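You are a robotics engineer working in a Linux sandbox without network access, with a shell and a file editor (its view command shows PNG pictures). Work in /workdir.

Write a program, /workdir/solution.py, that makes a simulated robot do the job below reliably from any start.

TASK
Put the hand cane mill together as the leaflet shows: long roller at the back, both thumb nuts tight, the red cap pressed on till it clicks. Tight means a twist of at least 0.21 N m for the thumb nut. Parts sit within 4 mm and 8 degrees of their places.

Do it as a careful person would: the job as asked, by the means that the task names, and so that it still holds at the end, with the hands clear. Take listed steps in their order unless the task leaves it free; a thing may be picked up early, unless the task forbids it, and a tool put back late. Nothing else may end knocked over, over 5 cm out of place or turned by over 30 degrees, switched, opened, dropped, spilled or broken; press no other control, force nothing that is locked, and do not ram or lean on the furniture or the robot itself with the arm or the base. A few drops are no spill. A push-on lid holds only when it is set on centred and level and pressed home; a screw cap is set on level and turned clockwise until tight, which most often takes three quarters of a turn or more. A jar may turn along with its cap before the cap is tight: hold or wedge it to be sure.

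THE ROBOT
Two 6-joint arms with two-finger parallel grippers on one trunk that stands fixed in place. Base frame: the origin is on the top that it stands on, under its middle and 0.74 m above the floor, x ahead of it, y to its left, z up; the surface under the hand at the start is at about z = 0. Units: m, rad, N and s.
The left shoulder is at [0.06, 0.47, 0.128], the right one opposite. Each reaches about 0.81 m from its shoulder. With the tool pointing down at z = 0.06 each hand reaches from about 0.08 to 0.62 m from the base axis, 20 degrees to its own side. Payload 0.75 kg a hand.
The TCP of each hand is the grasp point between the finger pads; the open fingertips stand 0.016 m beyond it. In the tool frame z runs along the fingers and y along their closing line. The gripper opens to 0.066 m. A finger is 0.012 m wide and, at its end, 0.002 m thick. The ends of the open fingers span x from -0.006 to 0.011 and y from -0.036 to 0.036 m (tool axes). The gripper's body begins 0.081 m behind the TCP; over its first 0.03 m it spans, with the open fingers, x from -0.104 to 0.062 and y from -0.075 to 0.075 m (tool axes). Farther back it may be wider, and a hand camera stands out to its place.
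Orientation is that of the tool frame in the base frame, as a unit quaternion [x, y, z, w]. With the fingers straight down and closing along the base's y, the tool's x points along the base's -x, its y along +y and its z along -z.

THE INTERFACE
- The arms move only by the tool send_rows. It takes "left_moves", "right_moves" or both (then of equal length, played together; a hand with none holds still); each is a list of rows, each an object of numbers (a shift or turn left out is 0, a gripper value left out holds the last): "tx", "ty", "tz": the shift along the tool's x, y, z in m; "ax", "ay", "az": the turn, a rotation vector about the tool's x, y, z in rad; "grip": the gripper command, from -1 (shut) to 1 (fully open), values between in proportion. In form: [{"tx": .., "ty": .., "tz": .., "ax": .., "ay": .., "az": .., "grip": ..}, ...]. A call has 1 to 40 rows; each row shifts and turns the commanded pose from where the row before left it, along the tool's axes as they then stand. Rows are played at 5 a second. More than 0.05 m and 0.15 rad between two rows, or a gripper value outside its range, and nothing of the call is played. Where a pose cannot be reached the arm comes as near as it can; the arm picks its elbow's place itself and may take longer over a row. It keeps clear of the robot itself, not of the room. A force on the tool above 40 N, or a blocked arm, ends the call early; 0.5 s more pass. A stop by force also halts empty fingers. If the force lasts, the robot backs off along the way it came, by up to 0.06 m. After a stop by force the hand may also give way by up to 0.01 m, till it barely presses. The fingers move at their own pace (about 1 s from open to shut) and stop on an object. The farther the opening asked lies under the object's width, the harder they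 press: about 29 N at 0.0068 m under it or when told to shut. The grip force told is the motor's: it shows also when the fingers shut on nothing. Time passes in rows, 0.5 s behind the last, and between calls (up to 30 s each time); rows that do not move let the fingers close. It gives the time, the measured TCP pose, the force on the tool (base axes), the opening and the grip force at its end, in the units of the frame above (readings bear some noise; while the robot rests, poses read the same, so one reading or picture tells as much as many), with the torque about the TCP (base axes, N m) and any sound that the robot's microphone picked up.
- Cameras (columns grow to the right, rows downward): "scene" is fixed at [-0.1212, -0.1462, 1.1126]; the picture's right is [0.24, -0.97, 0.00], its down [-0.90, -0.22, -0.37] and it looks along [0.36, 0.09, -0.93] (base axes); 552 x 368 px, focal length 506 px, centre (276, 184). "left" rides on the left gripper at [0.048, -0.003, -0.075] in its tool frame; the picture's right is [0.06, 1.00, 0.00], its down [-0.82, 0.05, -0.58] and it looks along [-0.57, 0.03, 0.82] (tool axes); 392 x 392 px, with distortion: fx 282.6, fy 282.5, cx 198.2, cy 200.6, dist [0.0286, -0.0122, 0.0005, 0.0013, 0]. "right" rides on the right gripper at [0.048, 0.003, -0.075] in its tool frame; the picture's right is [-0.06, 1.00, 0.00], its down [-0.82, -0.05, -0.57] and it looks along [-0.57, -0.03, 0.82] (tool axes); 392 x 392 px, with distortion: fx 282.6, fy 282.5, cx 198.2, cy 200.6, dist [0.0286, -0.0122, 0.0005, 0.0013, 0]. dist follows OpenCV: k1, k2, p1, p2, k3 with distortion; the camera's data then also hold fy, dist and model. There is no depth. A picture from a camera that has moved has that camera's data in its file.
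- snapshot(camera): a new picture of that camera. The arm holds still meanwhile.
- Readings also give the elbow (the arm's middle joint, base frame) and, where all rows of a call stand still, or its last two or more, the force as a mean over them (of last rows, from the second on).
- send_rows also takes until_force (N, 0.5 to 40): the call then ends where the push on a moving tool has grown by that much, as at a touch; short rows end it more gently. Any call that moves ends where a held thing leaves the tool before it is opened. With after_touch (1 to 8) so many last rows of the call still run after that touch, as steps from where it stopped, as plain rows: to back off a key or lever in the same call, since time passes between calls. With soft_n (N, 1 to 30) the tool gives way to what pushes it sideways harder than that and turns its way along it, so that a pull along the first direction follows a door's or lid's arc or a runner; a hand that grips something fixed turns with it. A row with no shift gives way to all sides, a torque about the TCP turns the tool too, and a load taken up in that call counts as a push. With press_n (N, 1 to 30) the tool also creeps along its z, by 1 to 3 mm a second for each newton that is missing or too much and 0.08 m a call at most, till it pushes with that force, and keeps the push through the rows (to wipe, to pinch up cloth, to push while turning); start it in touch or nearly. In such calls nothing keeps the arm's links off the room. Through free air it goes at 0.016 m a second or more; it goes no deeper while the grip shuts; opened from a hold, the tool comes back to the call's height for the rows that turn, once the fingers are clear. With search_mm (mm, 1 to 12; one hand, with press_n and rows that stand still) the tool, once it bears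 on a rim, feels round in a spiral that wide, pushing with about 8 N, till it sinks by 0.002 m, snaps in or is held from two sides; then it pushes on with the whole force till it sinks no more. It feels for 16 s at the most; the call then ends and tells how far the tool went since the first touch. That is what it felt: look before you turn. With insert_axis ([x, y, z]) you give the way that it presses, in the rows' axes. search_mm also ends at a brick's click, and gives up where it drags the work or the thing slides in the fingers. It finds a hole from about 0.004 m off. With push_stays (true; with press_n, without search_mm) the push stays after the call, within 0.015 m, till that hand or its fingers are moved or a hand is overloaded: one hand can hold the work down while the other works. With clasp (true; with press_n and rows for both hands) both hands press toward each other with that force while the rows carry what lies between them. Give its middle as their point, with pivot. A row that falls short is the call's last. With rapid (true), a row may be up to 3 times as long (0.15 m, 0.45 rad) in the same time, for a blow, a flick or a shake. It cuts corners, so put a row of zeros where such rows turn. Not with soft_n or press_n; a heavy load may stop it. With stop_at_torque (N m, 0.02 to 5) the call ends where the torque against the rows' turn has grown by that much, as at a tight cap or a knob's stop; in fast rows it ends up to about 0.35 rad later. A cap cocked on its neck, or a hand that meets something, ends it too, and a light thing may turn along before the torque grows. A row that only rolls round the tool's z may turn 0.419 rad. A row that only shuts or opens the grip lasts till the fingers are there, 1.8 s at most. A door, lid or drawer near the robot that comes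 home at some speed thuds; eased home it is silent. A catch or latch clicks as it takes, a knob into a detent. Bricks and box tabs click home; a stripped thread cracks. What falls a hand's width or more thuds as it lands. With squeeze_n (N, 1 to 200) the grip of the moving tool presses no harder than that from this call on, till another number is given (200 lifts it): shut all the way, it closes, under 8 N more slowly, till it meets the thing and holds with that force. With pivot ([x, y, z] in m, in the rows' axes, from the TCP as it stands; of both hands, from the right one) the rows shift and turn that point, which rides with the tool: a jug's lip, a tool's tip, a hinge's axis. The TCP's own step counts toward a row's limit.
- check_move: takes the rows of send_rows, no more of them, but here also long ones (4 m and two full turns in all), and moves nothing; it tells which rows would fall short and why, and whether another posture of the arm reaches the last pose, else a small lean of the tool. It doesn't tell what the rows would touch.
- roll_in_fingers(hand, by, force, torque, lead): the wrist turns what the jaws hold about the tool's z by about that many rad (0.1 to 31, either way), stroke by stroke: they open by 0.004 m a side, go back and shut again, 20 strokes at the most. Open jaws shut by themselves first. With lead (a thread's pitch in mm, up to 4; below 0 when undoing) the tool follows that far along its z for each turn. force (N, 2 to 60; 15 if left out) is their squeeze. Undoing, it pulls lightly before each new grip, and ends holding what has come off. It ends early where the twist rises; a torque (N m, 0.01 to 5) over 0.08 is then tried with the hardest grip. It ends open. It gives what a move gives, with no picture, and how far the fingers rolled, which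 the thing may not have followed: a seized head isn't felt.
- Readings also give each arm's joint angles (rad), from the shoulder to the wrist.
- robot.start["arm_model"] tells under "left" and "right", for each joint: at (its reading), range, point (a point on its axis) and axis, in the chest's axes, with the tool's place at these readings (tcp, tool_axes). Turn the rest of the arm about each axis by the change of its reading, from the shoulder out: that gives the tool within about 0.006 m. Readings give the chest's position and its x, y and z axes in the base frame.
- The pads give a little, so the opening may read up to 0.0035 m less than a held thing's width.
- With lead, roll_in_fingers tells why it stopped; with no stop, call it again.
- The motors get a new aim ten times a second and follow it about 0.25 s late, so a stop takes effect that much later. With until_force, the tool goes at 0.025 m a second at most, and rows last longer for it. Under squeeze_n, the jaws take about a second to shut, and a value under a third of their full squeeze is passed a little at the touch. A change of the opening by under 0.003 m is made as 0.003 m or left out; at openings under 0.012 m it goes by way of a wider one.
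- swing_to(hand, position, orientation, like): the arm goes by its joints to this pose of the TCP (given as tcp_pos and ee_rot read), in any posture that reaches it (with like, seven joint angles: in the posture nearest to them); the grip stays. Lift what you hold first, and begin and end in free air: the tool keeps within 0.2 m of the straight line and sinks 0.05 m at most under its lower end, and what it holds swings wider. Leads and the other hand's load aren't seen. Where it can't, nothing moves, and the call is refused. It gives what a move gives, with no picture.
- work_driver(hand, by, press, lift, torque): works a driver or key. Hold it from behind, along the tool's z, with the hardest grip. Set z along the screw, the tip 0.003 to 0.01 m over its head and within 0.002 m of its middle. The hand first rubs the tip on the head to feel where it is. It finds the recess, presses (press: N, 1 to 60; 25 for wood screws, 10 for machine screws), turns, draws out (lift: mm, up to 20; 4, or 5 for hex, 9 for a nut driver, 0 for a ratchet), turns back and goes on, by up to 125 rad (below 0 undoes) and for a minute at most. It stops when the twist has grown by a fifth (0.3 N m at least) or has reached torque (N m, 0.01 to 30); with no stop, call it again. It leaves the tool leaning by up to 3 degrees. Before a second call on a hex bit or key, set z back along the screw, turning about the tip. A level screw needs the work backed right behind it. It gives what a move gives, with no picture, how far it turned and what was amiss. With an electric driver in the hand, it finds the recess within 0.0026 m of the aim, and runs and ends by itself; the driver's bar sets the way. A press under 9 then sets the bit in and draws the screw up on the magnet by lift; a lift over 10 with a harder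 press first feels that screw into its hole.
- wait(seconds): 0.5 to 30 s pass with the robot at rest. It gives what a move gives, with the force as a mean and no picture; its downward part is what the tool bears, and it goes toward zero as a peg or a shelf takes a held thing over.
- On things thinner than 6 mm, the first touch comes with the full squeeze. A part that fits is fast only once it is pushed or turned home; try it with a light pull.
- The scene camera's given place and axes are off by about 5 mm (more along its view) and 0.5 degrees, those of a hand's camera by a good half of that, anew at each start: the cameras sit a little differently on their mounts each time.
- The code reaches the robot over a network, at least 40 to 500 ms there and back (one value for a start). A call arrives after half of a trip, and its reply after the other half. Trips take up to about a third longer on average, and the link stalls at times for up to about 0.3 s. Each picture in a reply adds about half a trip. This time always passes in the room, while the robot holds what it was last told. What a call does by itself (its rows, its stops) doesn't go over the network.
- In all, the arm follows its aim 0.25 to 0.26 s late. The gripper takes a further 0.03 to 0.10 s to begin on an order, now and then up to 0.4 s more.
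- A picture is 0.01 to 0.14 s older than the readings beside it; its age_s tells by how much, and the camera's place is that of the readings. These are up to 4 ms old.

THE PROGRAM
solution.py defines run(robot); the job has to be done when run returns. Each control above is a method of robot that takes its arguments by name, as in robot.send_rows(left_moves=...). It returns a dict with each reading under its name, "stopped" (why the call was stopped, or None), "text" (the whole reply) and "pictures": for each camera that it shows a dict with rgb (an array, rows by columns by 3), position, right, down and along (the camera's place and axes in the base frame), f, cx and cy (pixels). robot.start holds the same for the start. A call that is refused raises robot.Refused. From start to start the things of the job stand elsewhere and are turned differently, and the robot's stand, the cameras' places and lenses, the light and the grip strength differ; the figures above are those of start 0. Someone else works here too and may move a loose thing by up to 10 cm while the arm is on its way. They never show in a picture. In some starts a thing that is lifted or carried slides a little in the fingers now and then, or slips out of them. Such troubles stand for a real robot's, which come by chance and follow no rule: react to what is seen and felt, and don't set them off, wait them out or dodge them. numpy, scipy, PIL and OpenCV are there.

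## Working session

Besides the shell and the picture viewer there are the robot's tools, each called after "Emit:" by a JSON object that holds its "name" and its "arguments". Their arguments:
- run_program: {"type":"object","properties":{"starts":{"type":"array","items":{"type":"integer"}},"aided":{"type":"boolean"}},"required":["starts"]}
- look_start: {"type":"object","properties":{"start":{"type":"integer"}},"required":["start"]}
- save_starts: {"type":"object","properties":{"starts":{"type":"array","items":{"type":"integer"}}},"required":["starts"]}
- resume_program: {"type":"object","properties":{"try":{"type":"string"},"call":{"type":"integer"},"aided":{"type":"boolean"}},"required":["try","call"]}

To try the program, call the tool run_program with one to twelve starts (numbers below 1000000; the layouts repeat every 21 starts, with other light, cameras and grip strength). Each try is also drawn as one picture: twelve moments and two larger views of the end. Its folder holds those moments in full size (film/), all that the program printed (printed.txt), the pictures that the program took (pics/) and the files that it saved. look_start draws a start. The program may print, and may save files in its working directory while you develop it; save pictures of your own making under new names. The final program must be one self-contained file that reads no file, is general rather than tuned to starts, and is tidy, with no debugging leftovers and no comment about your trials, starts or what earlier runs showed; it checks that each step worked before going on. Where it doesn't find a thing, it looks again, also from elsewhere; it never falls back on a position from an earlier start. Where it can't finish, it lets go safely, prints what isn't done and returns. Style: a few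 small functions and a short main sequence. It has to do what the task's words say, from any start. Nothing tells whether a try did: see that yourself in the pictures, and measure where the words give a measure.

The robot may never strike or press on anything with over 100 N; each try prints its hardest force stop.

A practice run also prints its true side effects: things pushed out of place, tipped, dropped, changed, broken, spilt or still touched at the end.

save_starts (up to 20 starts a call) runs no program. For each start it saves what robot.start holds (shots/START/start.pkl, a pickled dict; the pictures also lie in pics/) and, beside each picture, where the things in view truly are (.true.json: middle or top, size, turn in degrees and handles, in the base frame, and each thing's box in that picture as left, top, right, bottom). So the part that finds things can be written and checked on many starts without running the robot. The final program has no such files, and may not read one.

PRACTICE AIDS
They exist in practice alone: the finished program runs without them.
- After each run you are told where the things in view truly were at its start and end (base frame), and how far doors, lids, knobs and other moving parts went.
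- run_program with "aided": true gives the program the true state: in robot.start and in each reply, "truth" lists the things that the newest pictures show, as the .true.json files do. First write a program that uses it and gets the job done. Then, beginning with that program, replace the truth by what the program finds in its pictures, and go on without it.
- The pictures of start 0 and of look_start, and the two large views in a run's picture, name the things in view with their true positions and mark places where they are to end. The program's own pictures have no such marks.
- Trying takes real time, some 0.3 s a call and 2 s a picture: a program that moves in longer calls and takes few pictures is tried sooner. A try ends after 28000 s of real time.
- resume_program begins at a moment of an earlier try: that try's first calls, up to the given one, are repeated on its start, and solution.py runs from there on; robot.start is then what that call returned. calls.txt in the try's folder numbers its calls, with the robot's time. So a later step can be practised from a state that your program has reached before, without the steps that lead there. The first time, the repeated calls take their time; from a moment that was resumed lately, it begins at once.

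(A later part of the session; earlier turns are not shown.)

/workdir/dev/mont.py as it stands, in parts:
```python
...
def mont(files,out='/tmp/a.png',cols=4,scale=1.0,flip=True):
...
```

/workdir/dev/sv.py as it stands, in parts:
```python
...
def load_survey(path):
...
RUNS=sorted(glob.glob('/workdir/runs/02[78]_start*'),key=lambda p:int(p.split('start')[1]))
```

```bash
cd /workdir && cat src/e_arm.py src/f_bench.py
```

```text
# ---------------------------------------------------------------- arms

LINKS = np.array([[0, 0, 0], [60, 0, 300], [0, 0, 300], [0, 0, 0], [0, 0, 0], [0, 0, 200]])
AXES = np.eye(3)[[2, 1, 1, 2, 1, 2]]
LOWEST = np.array([-2.9, -1.7, 0.42, -2.9, 0.3, -2.9])
HIGHEST = np.array([2.9, 1.15, 2.95, 2.9, 2.14, 2.9])
OPEN = 66
PAD = np.array([3, 0, 13])


def swivel(turn):
    """A turn about the tool's x and y that leaves the fingertips where they are."""
    return frame(PAD, (*turn, 0)) @ frame(-PAD)


class Arm:
    """One arm. Its poses are true ones; the offsets of its joint readings and their friction are allowed for."""

    def __init__(self, robot, side):
        self.robot, self.side = robot, side
        self.shoulder = np.array([60, 470 if side == 'left' else -470, 128])
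        self.zero, self.shift, self.way = np.zeros(6), np.zeros(3), np.ones(6)
        self.read(robot.start)
        self.aim, self.drift = self.pose, np.zeros(6)
        self.mount = inv(self.pose) @ camera_pose(robot.start['pictures'][side])
        self.held = self.grasp = self.first_grasp = None

    def chain(self, angles):
        """The frames of the six joints, and of the tool."""
        poses = [frame(self.shoulder)]
        for angle, axis, link in zip(angles, AXES, LINKS):
            poses.append(poses[-1] @ frame(turn=axis * angle))
            poses[-1][:3, 3] += poses[-1][:3, :3] @ link
        return poses

    def forward(self, angles):
        return self.chain(angles)[-1]

    def solve(self, pose):
        """Joint angles for a tool pose, elbow up; None beyond the arm's length."""
        wrist = pose[:3, 3] - LINKS[5, 2] * pose[:3, 2] - self.shoulder
        upper, fore, kink = norm(LINKS[1]), LINKS[2, 2], np.arctan2(LINKS[1, 0], LINKS[1, 2])
        cosine = (wrist @ wrist - upper ** 2 - fore ** 2) / (2 * upper * fore)
        if abs(cosine) > 1:
            return None
        bend, waist = np.arccos(cosine), np.arctan2(wrist[1], wrist[0])
        lift = np.arctan2(norm(wrist[:2]), wrist[2]) - np.arctan2(fore * np.sin(bend), upper + fore * cosine) - kink
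        rest = inv(spin(waist) @ frame(turn=(0, lift + bend + kink, 0))) @ pose
        return np.array([waist, lift, bend + kink, np.arctan2(rest[1, 2], rest[0, 2]), tilt_of(rest),
                         np.arctan2(rest[2, 1], -rest[2, 0])])

    def base_room(self, pose):
        """How far the hand is from the zone round the arm's own base that the robot keeps it out of."""
        points = apply(pose, [(0, 39, -94), (0, -39, -94), (0, 31, -33), (0, -31, -33)]) - [*self.shoulder[:2], 52]
        return (norm(np.maximum(points, [-np.inf, -np.inf, 0]), axis=1) - [152, 152, 142, 142]).min()

    def reaches(self, pose, margin=0):
        angles = self.solve(pose)
        return (angles is not None and ((angles > LOWEST + margin) & (angles < HIGHEST - margin)).all()
                and self.base_room(pose) > 0)

    @property
    def joints(self):
        return self.angles + self.zero

    @property
    def pose(self):
        return self.forward(self.joints)

    @property
    def load(self):
        """The pose of the thing in the fingers."""
        return self.pose @ self.grasp

    def camera(self, angles, errors):
        """Where the camera is at the given readings if joints, shoulder and camera are off by further errors."""
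        return frame(errors[6:9]) @ self.forward(angles + self.zero + errors[:6]) @ swivel(errors[9:]) @ self.mount

    def correct(self, errors):
        self.zero, self.mount = self.zero + errors[:6], swivel(errors[9:]) @ self.mount
        self.shift, self.shoulder, self.aim = self.shift + errors[6:9], self.shoulder + errors[6:9], frame(errors[6:9]) @ self.aim

    def read(self, reply):
        pose = frame(np.array(reply[self.side + '_tcp_pos']) * 1000 + self.shift,
                     Rotation.from_quat(reply[self.side + '_ee_rot']).as_rotvec())
        self.angles = self.solve(pose)
        self.width = reply[self.side + '_grip_width'] * 1000
        self.reply = reply

    def lag(self, angles, way):
        """How far each joint's aim must lead the joint to move it the given way, against weight and friction."""
        poses = self.chain(angles)
        elbow, wrist, tool = (apply(inv(poses[1]), poses[k][:3, 3])[0] / 1000 for k in (2, 3, 6))
        load = 0.9 * elbow + wrist + 0.5 * tool
        sag = np.array([0, -23 * load, -16 * (wrist + 0.5 * tool - 1.5 * elbow), 0, -20 * (tool - wrist), 0])
        friction = np.array([2.3, 4 + 12 * abs(load), 8, 4, 4.5, 3])
        return (sag + way * friction) / 1000 + self.drift

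    def send(self, aims, **options):
        """Plays rows through the given aims of the tool. False if the robot stopped short."""
        rows = []
        for aim in aims:
            step = gap(self.aim, aim) * [.001, .001, .001, 1, 1, 1]
            rows.append(dict(zip(('tx', 'ty', 'tz', 'ax', 'ay', 'az'), map(float, step))))
            self.aim = aim
        for first in range(0, len(rows), 40):
            self.read(self.robot.send_rows(**{self.side + '_moves': rows[first:first + 40]}, **options))
            if self.reply['stopped'] or 'out of reach' in self.reply['text']:
                self.rezero()
                return False
        return True

    def rezero(self):
        """Gives the robot a known aim that leaves the arm where it is."""
        self.aim, self.drift = self.forward(self.angles + self.lag(self.angles, 0) - self.drift), np.zeros(6)
        self.read(self.robot.swing_to(hand=self.side, position=((self.aim[:3, 3] - self.shift) / 1000).tolist(),
                                      orientation=Rotation.from_matrix(self.aim[:3, :3]).as_quat().tolist(),
                                      like=self.reply[self.side + '_joint angles']))

    def follow(self, path, pace=30, free=True):
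        """Moves through joint angles at about pace mm a row. In free air it learns from where it ends."""
        here, lead, aims = self.joints, self.solve(self.aim) - self.angles, []
        moved = np.zeros(6, bool)
        for there in path:
            change = there - here
            rows = int(max(norm(gap(self.forward(here), self.forward(there))[:3]) / pace,
                           abs(change).sum() / (0.004 * pace))) + 1
            turning = (change * self.way > 4e-4) | (abs(change) > 15e-4)
            moved |= turning
            self.way = np.where(turning, np.sign(change), self.way)
            for k in range(1, rows + 1):
                angles = np.where(moved, here + change * k / rows - self.zero, self.angles)
                aims.append(self.forward(angles + np.where(moved, self.lag(angles, self.way), lead)))
            here = there
        done = self.send(aims + 2 * aims[-1:])
        if free and not done:
            raise Trouble('the %s arm stopped short' % self.side)
        if free:
            self.drift += 0.4 * moved * (self.solve(self.aim) - self.angles - self.lag(self.angles, self.way))

    def line(self, goal, start=None):
        """Joint angles along the straight way to a pose."""
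        start = self.pose if start is None else start
        step = gap(start, goal)
        count = int(max(norm(step[:3]) / 15, norm(step[3:]) / 0.1)) + 1
        path = [self.solve(start @ nudge(step * k / count)) for k in range(1, count + 1)]
        if any(angles is None for angles in path):
            raise Trouble('a pose is out of reach')
        return path

    def move(self, goal, pace=8, free=True):
        self.follow(self.line(goal), pace, free)

    def grip(self, width, **options):
        row = {'grip': float(np.clip(2 * width / OPEN - 1, -1, 1))}
        self.read(self.robot.send_rows(**{self.side + '_moves': [row]}, **options))

    def bodies(self, angles, width=None):
        """The arm's links and its load as (shape, pose)."""
        poses = self.chain(angles)
        parts = [(hand(round(width or self.width)), poses[6]), (UPPER_ARM, poses[2] @ frame(-LINKS[1])),
                 (FOREARM, poses[3] @ frame(-LINKS[2]))]
        return parts + [(self.held.shape, poses[6] @ self.grasp)] if self.held else parts

    def look(self):
        picture = self.robot.snapshot(camera=self.side)['pictures'][self.side]
        view = View(picture, self.pose @ self.mount, [(Shape(*fingers(self.width)), self.pose)])
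        view.arm, view.angles = self, self.angles
        return view


# ---------------------------------------------------------------- the bench: what stands where, and moving over it

FIXTURES = [(Shape(rod((60, 0), (60, 75)), rod((35, 75), (35, 600))), frame()),
            *[(Shape(rod((105, 0), (105, 12)), rod((70, 12), (70, 150))), frame((60, y, 0))) for y in (-470, 470)]]


class Thing:
    def __init__(self, name, pose):
        self.name, self.shape, self.pose = name, SHAPES[name], pose
        self.known = self.fitted = False

    @property
    def middle(self):
        return apply(self.pose, self.shape.core)

    @property
    def top(self):
        return apply(self.pose, self.shape.points)[:, 2].max()

    @property
    def lying(self):
        return tilt_of(self.pose) > 1


class Bench:
    def __init__(self, robot):
        self.robot = robot
        self.arms = [Arm(robot, 'left'), Arm(robot, 'right')]
        self.things = []

    @property
    def foot(self):
        return next(thing for thing in self.things if thing.name == 'foot')

    def other(self, arm):
        return self.arms[arm is self.arms[0]]

    def loose(self, name=None):
        """The parts, or those of one name, that are not yet on the mill."""
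        return [thing for thing in self.things if thing.name in HOLDS and not thing.fitted and name in (None, thing.name)]

    def missing(self, name):
        return KINDS[name].count - sum(thing.name == name for thing in self.things)

    def standing(self, *omit):
        """All things that no hand holds, as (shape, pose)."""
        omit += tuple(arm.held for arm in self.arms)
        return [(thing.shape, thing.pose) for thing in self.things if thing not in omit]

    def obstacles(self, arm, *omit):
        other = self.other(arm)
        return self.standing(*omit) + FIXTURES + other.bodies(other.joints)

    def room(self, arm, path, obstacles):
        """The least clearance on the way from where the arm is through a list of joint angles."""
        least = 30
        for a, b in zip([arm.joints, *path], path):
            for angles in np.linspace(a, b, int(abs(b - a) @ [30, 30, 20, 10, 10, 5]) + 2)[1:]:
                least = min(least, clearance(arm.bodies(angles), obstacles), arm.base_room(arm.forward(angles)) + 20)
        return least

    def routes(self, arm, goal):
        """Ways to a pose, the shortest first; the longer ones pass over the tallest of the loose things."""
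        start, end, lowest = arm.pose, arm.solve(goal), 0
        if norm((goal - start)[:2, 3]) < 100:
            yield [end]
        else:
            hanging = start[2, 3] - min(apply(pose, shape.points)[:, 2].min() for shape, pose in arm.bodies(arm.joints))
            lowest = hanging + 15 + max((thing.top for thing in self.loose() if thing is not arm.held), default=0)
        for tucked, z in itertools.product((None, 300), sorted({max(z, lowest) for z in (130, 190, 250, 320, 400)})):
            yield [raised(arm, start, z), raised(arm, start, z, tucked), raised(arm, goal, z, tucked), raised(arm, goal, z), end]

    def travel(self, arm, goal):
        """Takes the tool to a pose in free air, over whatever is in the way."""
        if not arm.reaches(goal):
            raise Trouble('a pose is out of reach')
        obstacles = self.obstacles(arm)
        needed = min(20, *(clearance(arm.bodies(angles), obstacles) - 2 for angles in (arm.joints, arm.solve(goal))))
        for route in self.routes(arm, goal):
            if self.room(arm, route, obstacles) >= needed:
                return arm.follow(route, 25 if arm.held else 35)
        raise Trouble('no free way for the %s arm' % arm.side)

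    def park(self, arm):
        side = np.sign(arm.shoulder[1])
        rest = frame((270, 540 * side, 310)) @ tool_axes(0.3 * side, 0)
        if norm(gap(arm.pose, rest)[:3]) > 30:
            self.travel(arm, rest)

    def mill(self, *omit):
        """The foot and what has been put on it, as one shape."""
        return merged([(thing.shape, inv(self.foot.pose) @ thing.pose) for thing in self.things
                       if (thing.fitted or thing is self.foot) and thing not in omit])

    def move_mill(self, pose):
        shift = pose @ inv(self.foot.pose)
        for thing in self.things:
            if thing.fitted or thing is self.foot:
                thing.pose = shift @ thing.pose


def raised(arm, pose, z, radius=None):
    """Joint angles that hold the tool at height z or more over a pose, drawn in to a radius or as its reach asks."""
    pose, outward = above(pose, max(0, z - pose[2, 3])), (pose[:3, 3] - arm.shoulder) * [1, 1, 0]
    for pull in np.arange(max(0, norm(outward) - (radius or np.inf)), 400, 15):
        if arm.reaches(frame(-pull * unit(outward)) @ pose):
            return arm.solve(frame(-pull * unit(outward)) @ pose)
    return arm.solve(frame(arm.shoulder + [0, 0, z - 128] + 300 * unit(outward)) @ tool_axes(bearing(arm, pose[:3, 3]), 0.3))


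def bearing(arm, point):
    return np.arctan2(point[1] - arm.shoulder[1], point[0] - arm.shoulder[0])


def viewpoint(arm, target, distance, heading, slant):
    """The tool pose from which the hand's camera sees the target in the middle, looking slant off the vertical."""
    pose = tool_axes(heading, slant - 35 * DEG)
    camera = pose @ arm.mount
    return frame(target - distance * camera[:3, 2] - camera[:3, 3]) @ pose


def viewpoints(bench, arm, target, distances):
    """Free poses for looking at a point, the handiest first."""
    for aside, distance, slant in itertools.product((0, -.6, .6, -1.3, 1.3), distances, (.45, .2, .75, .95)):
        goal = viewpoint(arm, np.array(target), distance, bearing(arm, target) + aside, slant)
        if arm.reaches(goal, 0.03) and clearance(arm.bodies(arm.solve(goal)), bench.obstacles(arm)) > 25:
            yield goal


def varied(arm, goals, count):
    """Those of the goals whose joint angles are as unlike each other as can be."""
    goals = list(goals)
    angles, chosen = np.reshape([arm.solve(goal) for goal in goals], (-1, 6)) * [2, 1, 1, 1, 1, .3], [0][:len(goals)]
    while len(chosen) < min(count, len(goals)):
        chosen.append(norm(angles[:, None] - angles[chosen], axis=2).min(1).argmax())
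    return [goals[i] for i in sorted(chosen, key=lambda i: angles[i, 5])]


def tour(bench, arm, goals):
    """Pictures from those of the poses that the arm can get to."""
    bench.park(bench.other(arm))
    views = []
    for goal in goals:
        with suppress(Trouble):
            bench.travel(arm, goal)
            views.append(arm.look())
    return views
```

```bash
cd /workdir && cat src/i_plan.py src/j_hands.py
```

```text
# ---------------------------------------------------------------- choosing an arm and a grip

Plan = namedtuple('Plan', 'cost arm grasp seat')


def grips(thing, coaxial):
    """Tool poses that hold an upright thing; if coaxial, with the tool's axis on its own."""
    hold, leans = HOLDS[thing.name], [0] if coaxial else np.radians([0, 12, 24, 36, 45, -12, -24, -36])
    for lean, heading in itertools.product(leans, range(0, 360, hold.flats or 15)):
        height = hold.tips + 3.1 * np.cos(lean) + 5 * np.sin(abs(lean))
        yield thing.pose @ frame((0, 0, height)) @ tool_axes(heading * DEG, lean) @ frame(-PAD * [not coaxial, 1, 1])


def effort(arm, pose, rise, width, obstacles):
    """How awkward it is to work at a tool pose and rise from it; infinite if that can't be done."""
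    poses = [pose, above(pose, rise)]
    if not all(arm.reaches(pose, 0.08) for pose in poses):
        return np.inf
    angles = [arm.solve(pose) for pose in poses]
    room = min(clearance(arm.bodies(joints, width), obstacles) for joints in angles)
    if room < 1.5:
        return np.inf
    return ((np.pi - tilt_of(pose)) / (15 * DEG) + 8 * max(0, 1.0 - angles[1][2]) + 0.4 * abs(angles[0][5])
            + 30 / (room + 3) + 0.4 * max(0, 18 - arm.base_room(pose)))


def opening(thing):
    return min(OPEN, HOLDS[thing.name].width + 14)


def plan_move(bench, thing, seats, rise, arms, coaxial=False):
    """The least awkward way to take a thing and bring it to one of the seats, or None."""
    best, obstacles = Plan(np.inf, None, None, None), bench.standing(thing) + FIXTURES
    for arm in arms:
        known = {}
        for grip in grips(thing, coaxial):
            taking, grasp = effort(arm, grip, 50, opening(thing), obstacles), inv(grip) @ thing.pose
            for seat in seats if taking < best.cost else ():
                pose = seat @ inv(grasp)
                key = tuple(np.round(pose[:3] * [20, 20, 20, .3]).ravel())
                if key not in known:
                    known[key] = effort(arm, pose, rise, min(OPEN, HOLDS[thing.name].width + 8), obstacles)
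                best = min(best, Plan(taking + 1.5 * known[key], arm, grasp, seat), key=lambda plan: plan.cost)
    return best


def turns(pose, step, end=360):
    return [pose @ spin(angle * DEG) for angle in np.arange(0, end, step)]


def free_spots(bench, thing):
    """Free places on the table, those that both arms reach best first."""
    spots = np.mgrid[60:480:20, -300:301:20, :1].reshape(3, -1).T
    room = np.min([shape.distance(apply(inv(pose), spots + [0, 0, z])) for z in (5, 20)
                   for shape, pose in bench.standing(thing) + FIXTURES], 0) - norm(thing.shape.points[:, :2], axis=1).max()
    reach = np.max([norm(spots[:, :2] - arm.shoulder[:2], axis=1) for arm in bench.arms], 0)
    order = np.argsort(np.maximum(reach, 500) - 1.5 * np.minimum(room, 60))
    return spots[order[room[order] > 20]]


# ---------------------------------------------------------------- looking closely

def sight(bench, arm, thing, span, sigma):
    """Corrects a loose thing's pose from a new picture; False if it isn't there."""
    view, screens = arm.look(), bench.standing(thing)
    flats = HOLDS[thing.name].flats
    guesses = turns(thing.pose, 7.5 if flats == 30 else 15, 90) if flats in (30, 90) and not thing.known else [thing.pose]
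    found = max((fit([view], thing.shape, guess, sigma, start=slide(view, thing.shape, guess, span, screens), screens=screens)
                 for guess in guesses), key=lambda found: found.quality)
    if found.quality > 0.25:
        thing.pose, thing.known = found.pose, True
    return found.quality > 0.25


SLIDES = np.array([nudge((x, 0, z, 0, swing * DEG, 0)) for x in range(-5, 6) for z in np.arange(-4.5, 17, 1.5)
                   for swing in np.arange(-6, 6.1, 1.5)])


def check_load(bench, arm, view):
    """Corrects where the thing sits in the fingers, in which it may slide and swing."""
    thing, pad, screens = arm.held, arm.pose @ frame(PAD), bench.standing()
    if arm.width < HOLDS[thing.name].width - 6:
        raise Trouble('the %s left the fingers' % thing.name)

    def refine(guess):
        return fit([view], thing.shape, guess, (1.2, .3, 1.2, .01, .03, .03), pad, spans=(4, 3, 2, 2), screens=screens)

    def merit(other):
        change = gap(pad, other.pose @ inv(found.pose) @ pad)
        return other.quality - 0.003 * norm(change[:3]) - 0.005 * norm(change[3:]) / DEG

    found = refine(arm.pose @ arm.first_grasp)
    if found.quality < 0.6:
        hinges = [pad @ frame(turn=(0, swing * DEG, 0)) for swing in (0, -13, 13, -26, 26)]
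        other = max((refine(guess) for hinge in hinges for guess in
                     search(view, thing.shape, hinge @ inv(pad) @ arm.load, hinge @ SLIDES @ inv(hinge), 3, screens)), key=merit)
        log('  alt', round(found.quality, 2), round(other.quality, 2), gap(pad, other.pose @ inv(found.pose) @ pad) / [1, 1, 1, DEG, DEG, DEG])
        if merit(other) > found.quality + 0.06:
            found, arm.first_grasp = other, inv(arm.pose) @ other.pose
    arm.grasp = inv(arm.pose) @ found.pose
    log('LOAD', thing.name, round(found.quality, 2), gap(frame(PAD), arm.grasp @ inv(arm.planned) @ frame(PAD)) / [1, 1, 1, DEG, DEG, DEG], round(arm.width, 1))


def check_mill(bench, arm, view, span=10):
    screens = [(thing.shape, thing.pose) for thing in bench.things if not thing.fitted and thing not in (bench.foot, arm.held)]
    screens += [(arm.held.shape, arm.load)] if arm.held else []
    mill, pose = bench.mill(), bench.foot.pose
    found = fit([view], mill, pose, (2, 2, 1.5, .008, .008, .008), start=slide(view, mill, pose, span, screens), screens=screens)
    if found.quality > 0.3:
        bench.move_mill(found.pose)
    return found.quality > 0.3


def check_shaft(bench, arm, view, roller):
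    """Corrects the turn and the lean of a roller that stands in its bush."""
    screens = bench.standing(roller) + ([(arm.held.shape, arm.load)] if arm.held else [])
    found = max((fit([view], roller.shape, roller.pose @ spin(turn), (.3, .3, .3, .008, .008, .15), screens=screens)
                 for turn in np.radians([0, -15, 15])), key=lambda found: found.quality)
    if found.count > 25 and found.quality > 0.3:
        roller.pose = found.pose


# ---------------------------------------------------------------- taking and placing

def take(bench, thing, seats, rise, arms=None, upright=False):
    """Takes a thing with a grip that suits one of the seats, and returns the plan."""
    for _ in range(4):
        plan, before = plan_move(bench, thing, seats(), rise, arms or bench.arms, upright), thing.pose
        if not plan.arm:
            raise Trouble('no way to take the %s to its place' % thing.name)
        arm = plan.arm
        log('PLAN', thing.name, arm.side, round(plan.cost, 1), 'lean', round(180 - tilt_of(plan.grasp) / DEG))
        bench.park(bench.other(arm))
        arm.grip(min(OPEN, opening(thing) + 20))
        bench.travel(arm, above(thing.pose @ inv(plan.grasp), 50))
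        if not sight(bench, arm, thing, 25, (6, 6, 1.5, .012, .012, .1)):
            raise Trouble('the %s is not where it was' % thing.name)
        change = gap(before, thing.pose)
        if norm(change[:3]) < 10 and abs(change[5]) < 5 * DEG:
            break
    arm.grip(opening(thing))
    for height, pace, sigma in ((thing.shape.height - HOLDS[thing.name].tips + 8, 10, 2), (0, 4, 1)):
        arm.move(above(thing.pose @ inv(plan.grasp), min(height, 40)), pace)
        if not sight(bench, arm, thing, 8, (sigma, sigma, 1.2, .007, .007, .04)):
            arm.move(above(arm.pose, 50 - height))
            raise Trouble('the %s is not where it was' % thing.name)
    for _ in range(3):
        miss = gap(frame(PAD), inv(arm.pose) @ thing.pose @ inv(plan.grasp) @ frame(PAD))
        log('miss', miss / [1, 1, 1, DEG, DEG, DEG])
        if norm(miss[:3]) < 1.3:
            break
        arm.move(thing.pose @ inv(plan.grasp), 2)
    miss *= [1, 0, 1, 0, 1, HOLDS[thing.name].flats < 90]
    arm.grasp = arm.first_grasp = frame(PAD) @ nudge(miss) @ frame(-PAD) @ plan.grasp
    arm.planned = plan.grasp
    arm.held = thing
    arm.grip(0)
    arm.move(above(arm.pose, 40), 6)
    check_load(bench, arm, arm.look())
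    return plan


def let_go(bench, arm):
    thing = arm.held
    thing.pose = arm.load
    arm.grip(min(OPEN, HOLDS[thing.name].width + 8))
    arm.held = None
    arm.move(above(arm.pose, thing.shape.height - HOLDS[thing.name].tips + 15), 5, free=False)


def bring(arm, seat, offset, pace, free=True):
    """Moves the load to an offset from its seat, given in the seat's axes, and tells where it got to."""
    arm.move(seat @ nudge(offset) @ inv(arm.grasp), pace, free)
    return gap(seat, arm.load)


def watch(bench, arm, place):
    """Looks at the load and at the mill, and tells where the load is from its place."""
    view = arm.look()
    check_mill(bench, arm, view)
    check_load(bench, arm, view)
    log('SEEN', gap(bench.foot.pose @ place, arm.load) / [1, 1, 1, DEG, DEG, DEG])
    return gap(bench.foot.pose @ place, arm.load)


def hover(arm, seat, spot, free):
    for _ in range(3):
        at = bring(arm, seat, (*spot, 0, 0, 0), 3, free)
        log('  over', np.array(spot), at / [1, 1, 1, DEG, DEG, DEG])
        if norm(at[:2] - spot[:2]) < 0.8:
            break
    return at


def descend(arm, seat, at, ledges):
    """Lowers the load till it stands, in short steps where it may catch."""
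    track, height, stride = at[:2], at[2], 24
    while height > -6:
        before, near = at[2], [ledge for ledge in (*ledges, 0) if ledge < height + 5]
        height = max([height - stride] + [min(ledge + 2, height - 3) for ledge in near])
        at = bring(arm, seat, (*track, height, 0, 0, 0), 3, free=False)
        log('  down', round(height, 1), at / [1, 1, 1, DEG, DEG, DEG], arm.reply[arm.side + '_contact_force'])
        if at[2] - height > (3 if before - at[2] < 0.8 else 7):
            break
        stride = 3 if at[2] - height > 2 else 24
    return at


def insert(bench, arm, place, ledges, depth=4):
    """Works the load down to within depth of its place on the foot, pecking where it catches on a ledge."""
    bench.travel(arm, above(bench.foot.pose @ place, ledges[0] + 12) @ inv(arm.grasp))
    watch(bench, arm, place)
    height, lead = ledges[0] + 3, np.zeros(2)
    for peck in range(24):
        seat = bench.foot.pose @ place
        aside = 0.45 * np.sqrt(max(0, peck - 1)) * np.array([np.cos(2.4 * peck), np.sin(2.4 * peck)])
        start = hover(arm, seat, (*aside + lead, height), height > ledges[0])
        end = descend(arm, seat, start, ledges)
        at = watch(bench, arm, place)
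        if at[2] < depth:
            log('  IN pecks', peck + 1)
            return at
        lead = np.clip(0.7 * lead + 0.3 * (start - end)[:2], -1.5, 1.5)
        height = at[2] + 3
        arm.move(above(arm.pose, 3), 3, free=False)
    raise Trouble('the %s does not go in' % arm.held.name)
```

```bash
cd /workdir && for f in lib proto proto2 exp_nut sv t14 lay plantest t4 mont; do echo "=== $f"; cat dev/$f.py; done; cat dev/l.sh dev/d.sh; ls; cat solution.py | tail -60
```

```text
=== lib
import glob,os,sys
for f in sorted(glob.glob('/workdir/src/[a-z]_*.py')):
    exec(compile(open(f).read(),f,'exec'),globals())
import json,pickle,time
from mont import mont
np.set_printoptions(precision=2,suppress=True,linewidth=200)
def cam_of(p):
    U,_,V=np.linalg.svd(np.array([p['right'],p['down'],p['along']]).T); T=frame(np.array(p['position'])*1000); T[:3,:3]=U@V; return T
def load_pic(path):
    d=json.load(open(path[:-4]+'.json')); d['rgb']=cv2.imread(path)[:,:,::-1].copy(); return d
def load(path):
    d=load_pic(path); return View(d,cam_of(d))
COLS=((0,255,255),(255,0,255),(255,255,0),(0,0,255),(0,255,0),(255,128,0))
def overlay(view,items,scale=2,screens=(),text='',normals=False):
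    im=cv2.resize((view.image[:,:,::-1]*255).astype(np.uint8),None,fx=scale,fy=scale,interpolation=cv2.INTER_CUBIC)
    for k,(shape,pose) in enumerate(items):
        _,_,px,n,c=view.edges(shape,pose,[s for s in screens if s[0] is not shape],4)
        for (u,v),m in zip(px,n):
            p=(int((u+.5)*scale),int((v+.5)*scale)); cv2.circle(im,p,1 if scale>=2 else 0,COLS[k%6],-1)
            if normals: cv2.line(im,p,(int(p[0]+6*m[0]),int(p[1]+6*m[1])),COLS[k%6])
    if im.shape[0]==im.shape[1]: im=im[::-1,::-1].copy()
    if text: cv2.putText(im,text,(4,14),0,0.5,(0,255,255),1)
    return im
def sheet(ims,cols=4,scale=1.0,out='/tmp/a.png'): mont(ims,out,cols,scale,flip=False)
NAMES={'mill foot':'foot','strainer cup':'cup','bearing plate':'plate','thumb nut':'nut','crank cap':'cap'}
def truth_pose(t):
    n=NAMES.get(t['name'],t['name'])
    if n not in SHAPES: return n,None
    c=np.array(t['centre'])*1000; sh=SHAPES[n]; R=spin(t['yaw']*DEG)
    mid={'foot':np.array([0,-8,60.5])}.get(n,sh.middle)
    if t['tilt']>45: R=R@frame(turn=(0,np.pi/2,0))
    T=frame(c-R[:3,:3]@mid)@R
    if t['tilt']<5 and abs(T[2,3])<1.5: T[2,3]=0
    return n,T
def truth_things(bench,truth):
    for t in (truth['things'] if isinstance(truth,dict) else truth):
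        n,T=truth_pose(t)
        if T is not None and not any(o.name==n and norm(o.pose[:3,3]-T[:3,3])<15 for o in bench.things):
            bench.things.append(Thing(n,T))
DBG={'n':0,'on':False,'calls':0}
def name_of(shape): return next((k for k,v in SHAPES.items() if v is shape),'?')
def dbg(view,items,text,screens=()):
    if not DBG['on']: return
    os.makedirs('dbg',exist_ok=True); DBG['n']+=1
    cv2.imwrite(f"dbg/{DBG['n']:04d}.jpg",overlay(view,items,2,screens,f"{DBG['n']} c{DBG['calls']} {text}"))
_fit=fit
def fit(views,shape,guess,sigma,*a,**k):
    r=_fit(views,shape,guess,sigma,*a,**k)
    if DBG['on']:
        dbg(views[-1],[(shape,r.pose)],f'{name_of(shape)} q{r.quality:.2f} n{r.count}',k.get('screens',()))
        log(f"   #{DBG['n']} fit {name_of(shape)} q{r.quality:.2f} n{r.count} d",r.pose[:3,3]-guess[:3,3],gap(guess,r.pose)[3:]/DEG)
    return r
def log(*a):
    with open('log.txt','a') as f: print(f"c{DBG['calls']}",*a,file=f)
TIMES={}; T0=time.time()
def times(): print('wall',round(time.time()-T0),'cpu',round(time.process_time()),{k:(n,round(t)) for k,(n,t) in TIMES.items()})
class Spy:
    def __init__(s,robot): s.r=robot; s.start=robot.start; s.Refused=robot.Refused; DBG['on']=True
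    def __getattr__(s,name):
        def call(**k):
            t0=time.time(); r=getattr(s.r,name)(**k); DBG['calls']+=1; e=TIMES.setdefault(name,[0,0]); e[0]+=1; e[1]+=time.time()-t0
            if r.get('truth'): DBG['truth']=r['truth']
            with open('calls.pkl','ab') as f: pickle.dump((name,k,{a:b for a,b in r.items() if a!='pictures'}),f)
            extra=[l for l in r['text'].split('\n') if not l.startswith(('stops so far','left_','right_','time_s','chest','left joints','right joints'))]
            if extra and name!='snapshot': log('   ROBOT',name,' / '.join(extra)[:600])
            return r
        return call
_follow=Arm.follow
def follow(self,path,pace=30,free=True):
    a0=self.angles.copy(); aim0=self.solve(self.aim); _follow(self,path,pace,free)
    with open('moves.pkl','ab') as f: pickle.dump(dict(side=self.side,a0=a0,aim0=aim0,goal=path[-1]-self.zero,a=self.angles.copy(),aim=self.solve(self.aim),way=self.way.copy(),free=free,pace=pace,held=self.held and self.held.name,call=DBG['calls']),f)
Arm.follow=follow

def pack(view): return dict(rgb=(view.image*255+.5).astype(np.uint8),f=view.focal[0],fy=view.focal[1],cx=view.centre[0]+.5,cy=view.centre[1]+.5,dist=view.dist),view.camera
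_check_load=check_load
def check_load(bench,arm,view):
    with open('loads.pkl','ab') as f: pickle.dump(dict(view=pack(view),pose=arm.pose,width=arm.width,grasp=arm.grasp,first=arm.first_grasp,name=arm.held.name,things=[(t.name,t.pose,t.fitted) for t in bench.things if t is not arm.held],call=DBG['calls']),f)
    on=DBG['on']; DBG['on']=False
    try: r=_check_load(bench,arm,view)
    finally: DBG['on']=on
    dbg(view,[(arm.held.shape,arm.load)],'load '+arm.held.name,bench.standing()); log(f"   #{DBG['n']} load"); return r
=== proto
from lib import *
def setup(robot):
    robot=Spy(robot); b=Bench(robot); truth_things(b,robot.start['truth'])
    DBG['on']=False
    for a in b.arms: calibrate_camera(a); a.rezero()
    for a in b.arms: b.park(a)
    calibrate_joints(b); DBG['on']=True
    return b
def state(b,path):
    pickle.dump(([(a.zero,a.mount,None,a.aim,a.drift,a.way,a.grasp,b.things.index(a.held) if a.held else None) for a in b.arms],[(t.name,t.pose,t.fitted) for t in b.things]),open(path,'wb'))
    log('STATE',path)
def restore(robot,path):
    A,T=pickle.load(open(path,'rb')); st=robot.start
    st['pictures']={s:dict(position=[0,0,0],right=[1,0,0],down=[0,1,0],along=[0,0,1]) for s in('left','right')}
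    robot=Spy(robot); robot.start=st; b=Bench(robot)
    for n,p,f in T: t=Thing(n,p); t.fitted=f; b.things.append(t)
    b.foot=next(t for t in b.things if t.name=='foot')
    for a,v in zip(b.arms,A):
        a.zero,a.mount,a.told_mount,a.aim,a.drift,a.way,a.grasp,h=v; a.held=None if h is None else b.things[h]; a.first_grasp=a.planned=a.grasp
    return b
def near(b,name,p): return min((t for t in b.things if t.name==name),key=lambda t:norm(t.middle[:2]-p))

def truth_rel(b,t):
    T=DBG['truth']; T=T['things'] if isinstance(T,dict) else T
    f=[x for x in T if x['name']=='mill foot']
    c=[x for x in T if NAMES.get(x['name'],x['name'])==t.name or x['name']==t.name]
    if not f or not c: return None
    F=truth_pose(f[0])[1]; x=min(c,key=lambda x:norm(np.array(x['centre'])*1000-t.middle))
    return apply(inv(F),np.array(x['centre'])*1000)-[0,0,t.shape.middle[2]],'yaw',x['yaw']-f[0]['yaw'],'tilt',x['tilt']
def refresh(b,t):
    T=DBG['truth']; T=T['things'] if isinstance(T,dict) else T
    t.pose=min((p for n,p in map(truth_pose,T) if n==t.name),key=lambda p:norm(p[:3,3]-t.pose[:3,3])); log('moved',t.pose[:3,3])
def step(b,name,place,ledges,yawstep=15,push=8,base=None,t=None):
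    base=base or b.foot
    t=t or min((t for t in b.things if t.name==name and not t.fitted),key=lambda t:norm(t.middle-b.foot.middle)); log('=====',name,t.pose[:3,3])
    seats=lambda: turns(base.pose@place if yawstep>15 else base.pose@place@spin(yaw_of(inv(base.pose)@t.pose)),yawstep)
    try: plan=take(b,t,seats,ledges[0]+15)
    except Trouble as e:
        log('TROUBLE',e)
        if 'not where' not in str(e): raise
        b.robot.snapshot(camera='scene'); refresh(b,t); plan=take(b,t,seats,ledges[0]+15)
    a=plan.arm; place=inv(base.pose)@plan.seat if yawstep<=15 else min(turns(place,yawstep),key=lambda p:norm(gap(base.pose@p,plan.seat)[3:]))
    if yawstep<=15: place=frame(locals()['seats']()[0][:3,3]*0+ (inv(base.pose)@seats()[0])[:3,3])@spin(yaw_of(place))
    insert(b,a,base,place,ledges,push); return t,a,base.pose@place
def finish(b,t,a,seat):
    let_go(b,a); v=a.look(); t.pose=seat; check_mill(b,a,v); t.fitted=True
    log('RESULT',t.name,truth_rel(b,t)); print(t.name,truth_rel(b,t),DBG['calls'])
def extras2(b): b.things+=[Thing('rack',spin(92*DEG,(396,331,0))),Thing('leaflet',spin(-1.6*DEG,(532,99,0))),Thing('cap',frame((264,502,0))),Thing('nut',frame((96,-287,0)))]
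=== proto2
from proto import *
import traceback
def tr(name,near=None):
    T=DBG['truth']; T=T['things'] if isinstance(T,dict) else T
    f=[x for x in T if x['name']=='mill foot']
    if not f: return None
    F=truth_pose(f[0])[1]
    return [(apply(inv(F),np.array(x['centre'])*1000).round(1).tolist(),x['yaw']-f[0]['yaw'],x['tilt']) for x in T if NAMES.get(x['name'],x['name'])==name]
def say(r): log('  REPLY',r['stopped'],{k:v for k,v in r.items() if k not in('text','pictures','truth','stopped') and not k.startswith(('chest','stops')) and 'elbow' not in k and 'joint' not in k and 'rot' not in k})
def get(b,t,seats,rise,**k):
    try: return take(b,t,seats,rise,**k)
    except Trouble as e:
        log('TROUBLE',e)
        if 'not where' not in str(e): raise
        b.robot.snapshot(camera='scene'); refresh(b,t); return take(b,t,seats,rise,**k)
def set_down(b,arm,seat):
    b.travel(arm,above(seat,14)@inv(arm.grasp)); at=descend(arm,seat,gap(seat,arm.load),[0]); t=arm.held
    let_go(b,arm); t.pose=frame((0,0,-t.pose[2,3]))@t.pose; sight(b,arm,t,15,(3,3,1,.01,.01,.05))
def ferry(b,t,seats,rise,**k):
    if plan_move(b,t,seats(),rise,b.arms,k.get('upright',False)).cost<20: return
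    home=t.pose
    for spot in free_spots(b,t)[:40:3]:
        t.pose=spin(yaw_of(home),spot); onward=plan_move(b,t,seats(),rise,b.arms,k.get('upright',False)); t.pose=home
        log('spot',spot,onward.cost)
        if onward.cost<15: break
    plan=get(b,t,lambda:turns(spin(yaw_of(t.pose),spot),15),40); set_down(b,plan.arm,plan.seat)
def place_part(b,t,places,ledges,depth=4,**k):
    log('=====',t.name,t.pose[:3,3]); seats=lambda:[b.foot.pose@p for p in places(t)]
    ferry(b,t,seats,ledges[0]+15,**k); plan=get(b,t,seats,ledges[0]+15,**k); place=inv(b.foot.pose)@plan.seat
    return plan.arm,place,insert(b,plan.arm,place,ledges,depth)
def rounds(b,at): return lambda t: turns(spin(yaw_of(inv(b.foot.pose)@t.pose),at),15)
def done(b,a,place):
    t=a.held; let_go(b,a); v=a.look(); t.pose=b.foot.pose@place; check_mill(b,a,v); t.fitted=True; t.pose=b.foot.pose@place
    f=fit([v],t.shape,t.pose,(1.5,1.5,2,.02,.02,.06),screens=b.standing(t))
    log('RESULT',t.name,round(f.quality,2),gap(t.pose,f.pose)/[1,1,1,DEG,DEG,DEG],tr(t.name)); print(t.name,tr(t.name),DBG['calls'])
def loose(b,name): return min((t for t in b.things if t.name==name and not t.fitted),key=lambda t:norm(t.middle-b.foot.middle))
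def builtin(a,name,**k):
    r=getattr(a.robot,name)(**k); a.read(r); say(r); return r
=== exp_nut
import sys; sys.path.insert(0,'/workdir/dev')
from proto2 import *
def rows(a,R,**k):
    for r in R: a.aim=a.aim@nudge([0,0,r.get('tz',0)*1000,0,0,r.get('az',0)])
    a.read(a.robot.send_rows(**{a.side+'_moves':R},**k)); r=a.reply
    log('  rows',len(R),r['stopped'],'q6',round(a.angles[5],3),'aim',round(a.solve(a.aim)[5],3),'F',r[a.side+'_contact_force'],'T',r[a.side+'_torque'],'w',round(a.width,1),r[a.side+'_grip_force'],'p',a.pose[:3,3],r['time_s'])
    if r['stopped']: a.rezero()
    return r['stopped']
def roll(by,step=0.41):
    n=int(abs(by)/step)+1; return [{'az':float(by/n)} for _ in range(n)]
G=lambda w:{'grip':float(2*w/66-1)}
def nut(b,stud):
    t=loose(b,'nut'); a,place,at=place_part(b,t,rounds(b,(*stud,107)),[14,7],11.5,upright=True); seat=b.foot.pose@place
    a.rezero(); total=0
    rows(a,[{'tz':0.003}]*1)
    while total<30:
        by=min(2.75-a.angles[5],30.01-total); q=a.angles[5]; st=rows(a,roll(by),stop_at_torque=0.15); total+=a.angles[5]-q
        a.look(); log('total',total,tr('nut')[0])
        rows(a,[G(41),{'tz':float(by/6283*1.25)},{}]+roll(-2.75-a.angles[5])+[{},G(28),{},{}])
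        if st: break
    rows(a,[G(0)])
    step=0.4
    for k in range(40):
        if a.angles[5]>2.4: rows(a,[G(41),{},{}]+roll(-2.75-a.angles[5])+[{},G(0),{},{}])
        q=a.angles[5]; st=rows(a,roll(step,0.1),stop_at_torque=0.3); total+=a.angles[5]-q; tz=abs(a.reply['right_torque'][2])
        if tz>0.08 or st: step=0.05; a.look(); log('total',total,tr('nut')[0])
        if tz>0.5: break
    done(b,a,place)
def run(robot):
    b=restore(robot,'/workdir/dev/s2_plate.pkl')
    b.things=[t for t in b.things if 'roller' not in t.name]
    try:
        nut(b,STUDS[1])
    finally: times()
=== sv
from lib import *
class Fake:
    def __init__(s,st): s.start=st
def tlist(T): return [] if not T else T['things'] if isinstance(T,dict) else T
def load_survey(path):
    D=pickle.load(open(path+'/survey.pkl','rb')); st=D['start']
    st['pictures']={s:dict(position=[0,0,0],right=[1,0,0],down=[0,1,0],along=[0,0,1]) for s in('left','right')}
    b=Bench(Fake(st))
    for a,(z,m),q in zip(b.arms,D['arms'],D['scene']['angles']): a.zero,a.mount,a.angles=z,m,q
    b.things=[Thing(n,p) for n,p in D['things']]
    truth=[]
    for T in [st['truth'],D['scene']['truth']]+[r['truth'] for r in D['rec']]:
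        for t in tlist(T):
            if not any(t['name']==o['name'] and norm(np.subtract(t['centre'],o['centre']))<.005 for o in truth): truth.append(t)
    D['truth']=truth; return b,D
def view_of(b,r):
    a=b.arms[r['side']=='right']; pose=a.forward(r['angles']+a.zero)
    return View(r['pic'],pose@a.mount,[(Shape(*fingers(r['width'])),pose)])
RUNS=sorted(glob.glob('/workdir/runs/02[78]_start*'),key=lambda p:int(p.split('start')[1]))
=== t14
from sv import *
import lib
def log(*a):
    if a[0]=='FOUND': OUT.append(a[1:])
lib.log=log
def report(b,D,views,p):
    T=[truth_pose(t) for t in D['truth']]; T=[(n,P) for n,P in T if P is not None]; F=[P for n,P in T if n=='foot'][0]; E=[]; o=''
    for n,P in T:
        c=[t for t in b.things if t.name==n and t.lying==(tilt_of(P)>1) and norm(t.middle-apply(P,t.shape.core))<20]
        if c: E.append(c[0].middle-apply(P,c[0].shape.core))
        else: o+=f' MISSING {n}{P[:3,3].round()}'
        if c and abs(E[-1][2])>3: o+=f' Z {n}'
        if c and (n in('plate','crank','foot') or c[0].lying) and abs(wrap(yaw_of(c[0].pose@inv(P)),np.pi if c[0].lying else 2*np.pi))>.1: o+=f' YAW {n}'
    print(p[-8:],len(b.things),'err',np.mean(E,0)[:2],np.std(E,0)[:2],o,'|',' '.join(f"{n[:2]}{s}/{r[KINDS[n].count] if len(r)>KINDS[n].count else 0:.1f}/{c[1] if len(c)>1 else 0:.1f}" for n,s,r,c in OUT))
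for p in [RUNS[i] for i in map(int,sys.argv[1:])]:
    b,D=load_survey(p); OUT=[]; views=[]; t0=time.time(); tm=[]
    for a in b.arms: a.zero=a.zero*0
    for r in D['rec'][2:]: v=view_of(b,r); v.arm=b.arms[r['side']=='right']; v.angles=r['angles']; views.append(v)
    b.things=[]; scene=[View(*D['scene']['pic'],[x for a in b.arms for x in a.bodies(a.joints)])]
    for f in (lambda:locate(b,scene,['leaflet','foot']),lambda:calibrate(b,views,40),lambda:locate(b,views,['plate','rack','crank','drive gear','bush','cap','nut']),lambda:calibrate(b,views,14),lambda:locate(b,views,list(KINDS))):
        f(); tm.append(round(time.time()-t0))
    report(b,D,views,p); print(tm)
    pickle.dump(([(t.name,t.pose) for t in b.things],[v.camera for v in views]),open(p+'/found.pkl','wb'))
=== lay
import json,glob,pickle,numpy as np
SH={'L':np.array([0.06,0.47]),'R':np.array([0.06,-0.47])}
def things(s):
    out=[]
    fs=sorted(glob.glob(f'/workdir/shots/{s}/pics/*.true.json'),key=lambda f:'scene' not in f)
    for f in fs:
        for t in json.load(open(f))['things']:
            if not any(t['name']==o['name'] and np.linalg.norm(np.subtract(t['centre'],o['centre']))<0.005 for o in out): out.append(t)
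    return out
if __name__=='__main__':
  for s in range(20):
    T=things(s); f=[t for t in T if t['name']=='mill foot'][0]; c=np.array(f['centre'][:2])
    d={h:np.linalg.norm(c-SH[h]) for h in SH}
    st=pickle.load(open(f'shots/{s}/start.pkl','rb'))
    o=f"{s:2d} foot {c} {f['yaw']:.0f} L{d['L']:.2f} R{d['R']:.2f} |"
    for t in sorted(T,key=lambda t:t['name']):
        if t is f: continue
        p=np.array(t['centre'][:2]); e={h:np.linalg.norm(p-SH[h]) for h in SH}
        h=min(SH,key=lambda h:max(e[h],d[h])); m=max(e[h],d[h])
        o+=f" {t['name'].replace('short ','s').replace('long ','l').replace('strainer ','').replace('bearing ','').replace('thumb ','').replace('drive ','d')[:3]}{'*' if t['tilt']>20 else ''}{h}{e[h]*100:.0f}"
    print(o)
=== plantest
from lib import *
import lay
class Fake:
    def __init__(s,st): s.start=st
def bench_of(s):
    st=pickle.load(open(f'/workdir/shots/{s}/start.pkl','rb')); b=Bench(Fake(st)); truth_things(b,lay.things(s)); return b
STEPS=[('cup',CUP_SEAT,8,18,15)]+[('bush',p,12,14,15) for p in BEARINGS]+[('short roller',p,18.5,16,15) for p in BEARINGS[1:]]+[('long roller',BEARINGS[0],18.5,16,30)]+[('spacer',p,26,95,15) for p in STUDS]+[('plate',(0,PLATE_Y),95,63,360)]+[('nut',p,103,18,15) for p in STUDS]+[('gear',p,105,18,90) for p in BEARINGS[1:]]+[('drive gear',BEARINGS[0],105,53,90),('crank',BEARINGS[0],129,29,90),('cap',BEARINGS[0],146,12,15)]
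if __name__=='__main__':
  for s in range(20):
    b=bench_of(s); o=f'{s:2d}'; t0=time.time()
    for n,p,z,e,step in STEPS:
        ts=[t for t in b.things if t.name==n and not t.fitted]; seat=b.foot.pose@frame((*p,z))
        if not ts or tilt_of(ts[0].pose)>.5: 
            t=ts[0] if ts else Thing(n,seat); o+=' ----'
            if not ts: b.things.append(t)
        else:
            t=ts[0]; seats=turns(seat if step>15 else spin(yaw_of(t.pose),seat[:3,3]),step)
            pl=plan_move(b,t,seats,e+15,b.arms)
            o+=' '+(f'{pl.arm.side[0]}{(np.pi-tilt_of(pl.grasp))/DEG:02.0f}'+('!' if pl.cost>20 else '?' if pl.cost>13 else ' ') if pl.arm else 'XXXX')
        t.pose=seat; t.fitted=True
    print(o,round(time.time()-t0))
=== t4
from plantest import *
def scan(view,shape,xs,ys,yaws):
    at=np.array([xs.mean(),ys.mean(),0]); moves=np.array([frame((x,y,0)-at) for x in xs for y in ys]); out=[]
    for yaw in yaws:
        pose=spin(yaw,at); points,_,_,normals,cues=view.edges(shape,pose,(),3)
        moved=points+moves[:,None,:3,3]; sc=view.support(view.pixels(moved),normals,cues).mean(1); out.append((sc.max(),moves[sc.argmax()]@pose))
    return sorted(out,key=lambda o:-o[0])
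ims=[]
for s in range(20):
    b=bench_of(s); st=b.robot.start; p=st['pictures']['scene']; v=View(p,camera_pose(p)); t0=time.time(); c=v.shrunk(4); items=[]; o=''
    v.screens=[x for a in b.arms for x in a.bodies(a.joints)]
    for n,xs,ys,yaws in(('foot',np.arange(60,520,15),np.arange(-330,331,15),np.arange(0,180,7.5)*DEG),('leaflet',np.arange(380,700,15),np.arange(-400,401,15),np.arange(-30,31,5)*DEG)):
        r=scan(c,SHAPES[n],xs,ys,yaws)
        f=max((fit([v],SHAPES[n],g,(20,20,4,.01,.01,.1),spans=(8,5,3,2)) for _,p in r[:3] for g in turns(p,180 if n=='foot' else 360)),key=lambda f:f.quality)
        items.append((SHAPES[n],f.pose)); o+=f' {n} {r[0][0]:.2f} q{f.quality:.2f} {f.pose[:3,3]} {yaw_of(f.pose)/DEG:.0f}'
        if n=='foot': o+=str(gap(b.foot.pose,f.pose)/[1,1,1,DEG,DEG,DEG])
    print(s,o,round(time.time()-t0,1)); ims.append(overlay(v,items,1))
sheet(ims,4,0.9)
=== mont
import cv2, numpy as np, sys, glob
def mont(files,out='/tmp/a.png',cols=4,scale=1.0,flip=True):
    ims=[]
    for f in files:
        im=cv2.imread(f) if isinstance(f,str) else f
        if flip and im.shape[0]==im.shape[1]: im=im[::-1,::-1].copy()
        im=cv2.resize(im,None,fx=scale,fy=scale,interpolation=cv2.INTER_CUBIC)
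        if isinstance(f,str): cv2.putText(im,f.split('/')[-1][:-4],(4,14),0,0.5,(0,255,255),1)
        ims.append(im)
    H=max(i.shape[0] for i in ims);W=max(i.shape[1] for i in ims)
    ims=[cv2.copyMakeBorder(i,0,H-i.shape[0],0,W-i.shape[1],0) for i in ims]
    while len(ims)%cols: ims.append(ims[0]*0)
    cv2.imwrite(out,np.vstack([np.hstack(ims[i:i+cols]) for i in range(0,len(ims),cols)]))
if __name__=='__main__':
    mont(sys.argv[3:],cols=int(sys.argv[1]),scale=float(sys.argv[2]))
#!/bin/bash
# last run's log: l.sh [grep -v pattern] [from-call]
cd /workdir; r=$(ls -d runs/* | tail -1); date +%H:%M; tail -${3:-12} $r/printed.txt | grep -v '^  File "<\|robot_link\|runpy\|\^\^'; grep -v "${1:-#}" $r/log.txt | awk -v n=${2:-0} '{c=substr($1,2)+0} c>=n' | tr -s ' ' | cut -c1-${W:-170}
#!/bin/bash
# usage: d.sh run cols scale n1 n2 ...  (a-b ranges allowed)
cd /workdir; python3 - "$@" 2>/dev/null <<'PY'
import sys,glob,cv2; sys.path.insert(0,'dev')
from mont import mont
r=sorted(glob.glob(f'runs/{sys.argv[1]}*'))[-1]; ns=[]
for a in sys.argv[4:]:
    p=a.split('-'); ns+=range(int(p[0]),int(p[-1])+1)
ims=[cv2.imread(f'{r}/dbg/{n:04d}.jpg') for n in ns]
mont([i for i in ims if i is not None],cols=int(sys.argv[2]),scale=float(sys.argv[3]),flip=False)
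PY
dev
pics
runs
shots
solution.py
src
start0
import sys; sys.path.insert(0,'/workdir/dev')
from lib import *
import lib
def scan(view,shape,xs,ys,yaws):
    at=np.array([xs.mean(),ys.mean(),0]); moves=np.array([frame((x,y,0)-at) for x in xs for y in ys]); out=[]
    for yaw in yaws:
        pose=spin(yaw,at); points,_,_,normals,cues=view.edges(shape,pose,(),3)
        if len(points)<8: continue
        moved=points+moves[:,None,:3,3]; sc=view.support(view.pixels(moved),normals,cues).mean(1); out.append((sc.max(),moves[sc.argmax()]@pose))
    return sorted(out,key=lambda o:-o[0])
REC=[]
_look=Arm.look
def look(self):
    v=_look(self); REC.append(dict(side=self.side,angles=self.angles.copy(),width=self.width,pic=pack(v)[0],truth=DBG.get('truth'),tag=DBG.get('tag'))); return v
Arm.look=look
def run(robot):
    robot=Spy(robot); DBG['on']=False; b=Bench(robot); b.things=[Thing('unexplored',frame())]
    for a in b.arms: print('cam',round(calibrate_camera(a),2),end=' '); a.rezero()
    for a in b.arms: b.park(a)
    p=robot.snapshot(camera='scene')['pictures']['scene']; v=View(p,camera_pose(p)); c=v.shrunk(4); scene=dict(pic=pack(v),truth=DBG['truth'],angles=[a.angles for a in b.arms])
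    v.screens=[x for a in b.arms for x in a.bodies(a.joints)]
    for n,xs,ys,yaws in(('foot',np.arange(60,520,15),np.arange(-330,331,15),np.arange(0,180,7.5)*DEG),('leaflet',np.arange(380,700,15),np.arange(-400,401,15),np.arange(-30,31,5)*DEG)):
        r=scan(c,SHAPES[n],xs,ys,yaws)
        f=max((fit([v],SHAPES[n],g,(20,20,4,.01,.01,.1),spans=(8,5,3,2)) for _,p in r[:3] for g in turns(p,180 if n=='foot' else 360)),key=lambda f:f.quality)
        b.things.append(Thing(n,spin(yaw_of(f.pose),(*f.pose[:2,3],0)))); print(n,round(f.quality,2),end=' ')
    b.foot=b.things[1]; DBG['tag']='cal'
    try:
        values,res=calibrate_joints(b); print('cal',len(res),res.std(0)); DBG['tag']='survey'
        for a in b.arms:
            s=np.sign(a.shoulder[1])
            for x,y in ((230,600),(480,480),(270,320),(500,230),(340,50),(110,140)):
                for goal in viewpoints(b,a,np.array([x,y*s,0]),(330,380)):
                    b.travel(a,goal); a.look(); break
                else: print('no view',x,y*s)
            b.park(a)
    finally:
        pickle.dump(dict(rec=REC,scene=scene,arms=[(a.zero,a.mount) for a in b.arms],things=[(t.name,t.pose) for t in b.things],start={k:v for k,v in robot.start.items() if k!='pictures'}),open('survey.pkl','wb')); times()
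```

```bash
cd /workdir && cat > dev/t15.py <<'E'
from sv import *
p=RUNS[int(sys.argv[1])]; b,D=load_survey(p)
ims=[cv2.resize(D['scene']['pic'][0]['rgb'][:,:,::-1],None,fx=2.6,fy=2.6,interpolation=cv2.INTER_CUBIC)]
cv2.imwrite('/tmp/b.png',ims[0])
print([(r['side'][0],r['tag']) for r in D['rec']])
mont([r['pic']['rgb'][:,:,::-1].copy() for r in D['rec'] if r['tag']=='survey'],'/tmp/a.png',4,1.0)
E
cd dev && python3 t15.py 6
```

```text
[('l', None), ('r', None), ('l', 'cal'), ('l', 'cal'), ('l', 'cal'), ('l', 'cal'), ('l', 'cal'), ('l', 'cal'), ('r', 'cal'), ('r', 'cal'), ('r', 'cal'), ('r', 'cal'), ('r', 'cal'), ('r', 'cal'), ('l', 'survey'), ('l', 'survey'), ('l', 'survey'), ('l', 'survey'), ('l', 'survey'), ('l', 'survey'), ('r', 'survey'), ('r', 'survey'), ('r', 'survey'), ('r', 'survey'), ('r', 'survey'), ('r', 'survey')]
```

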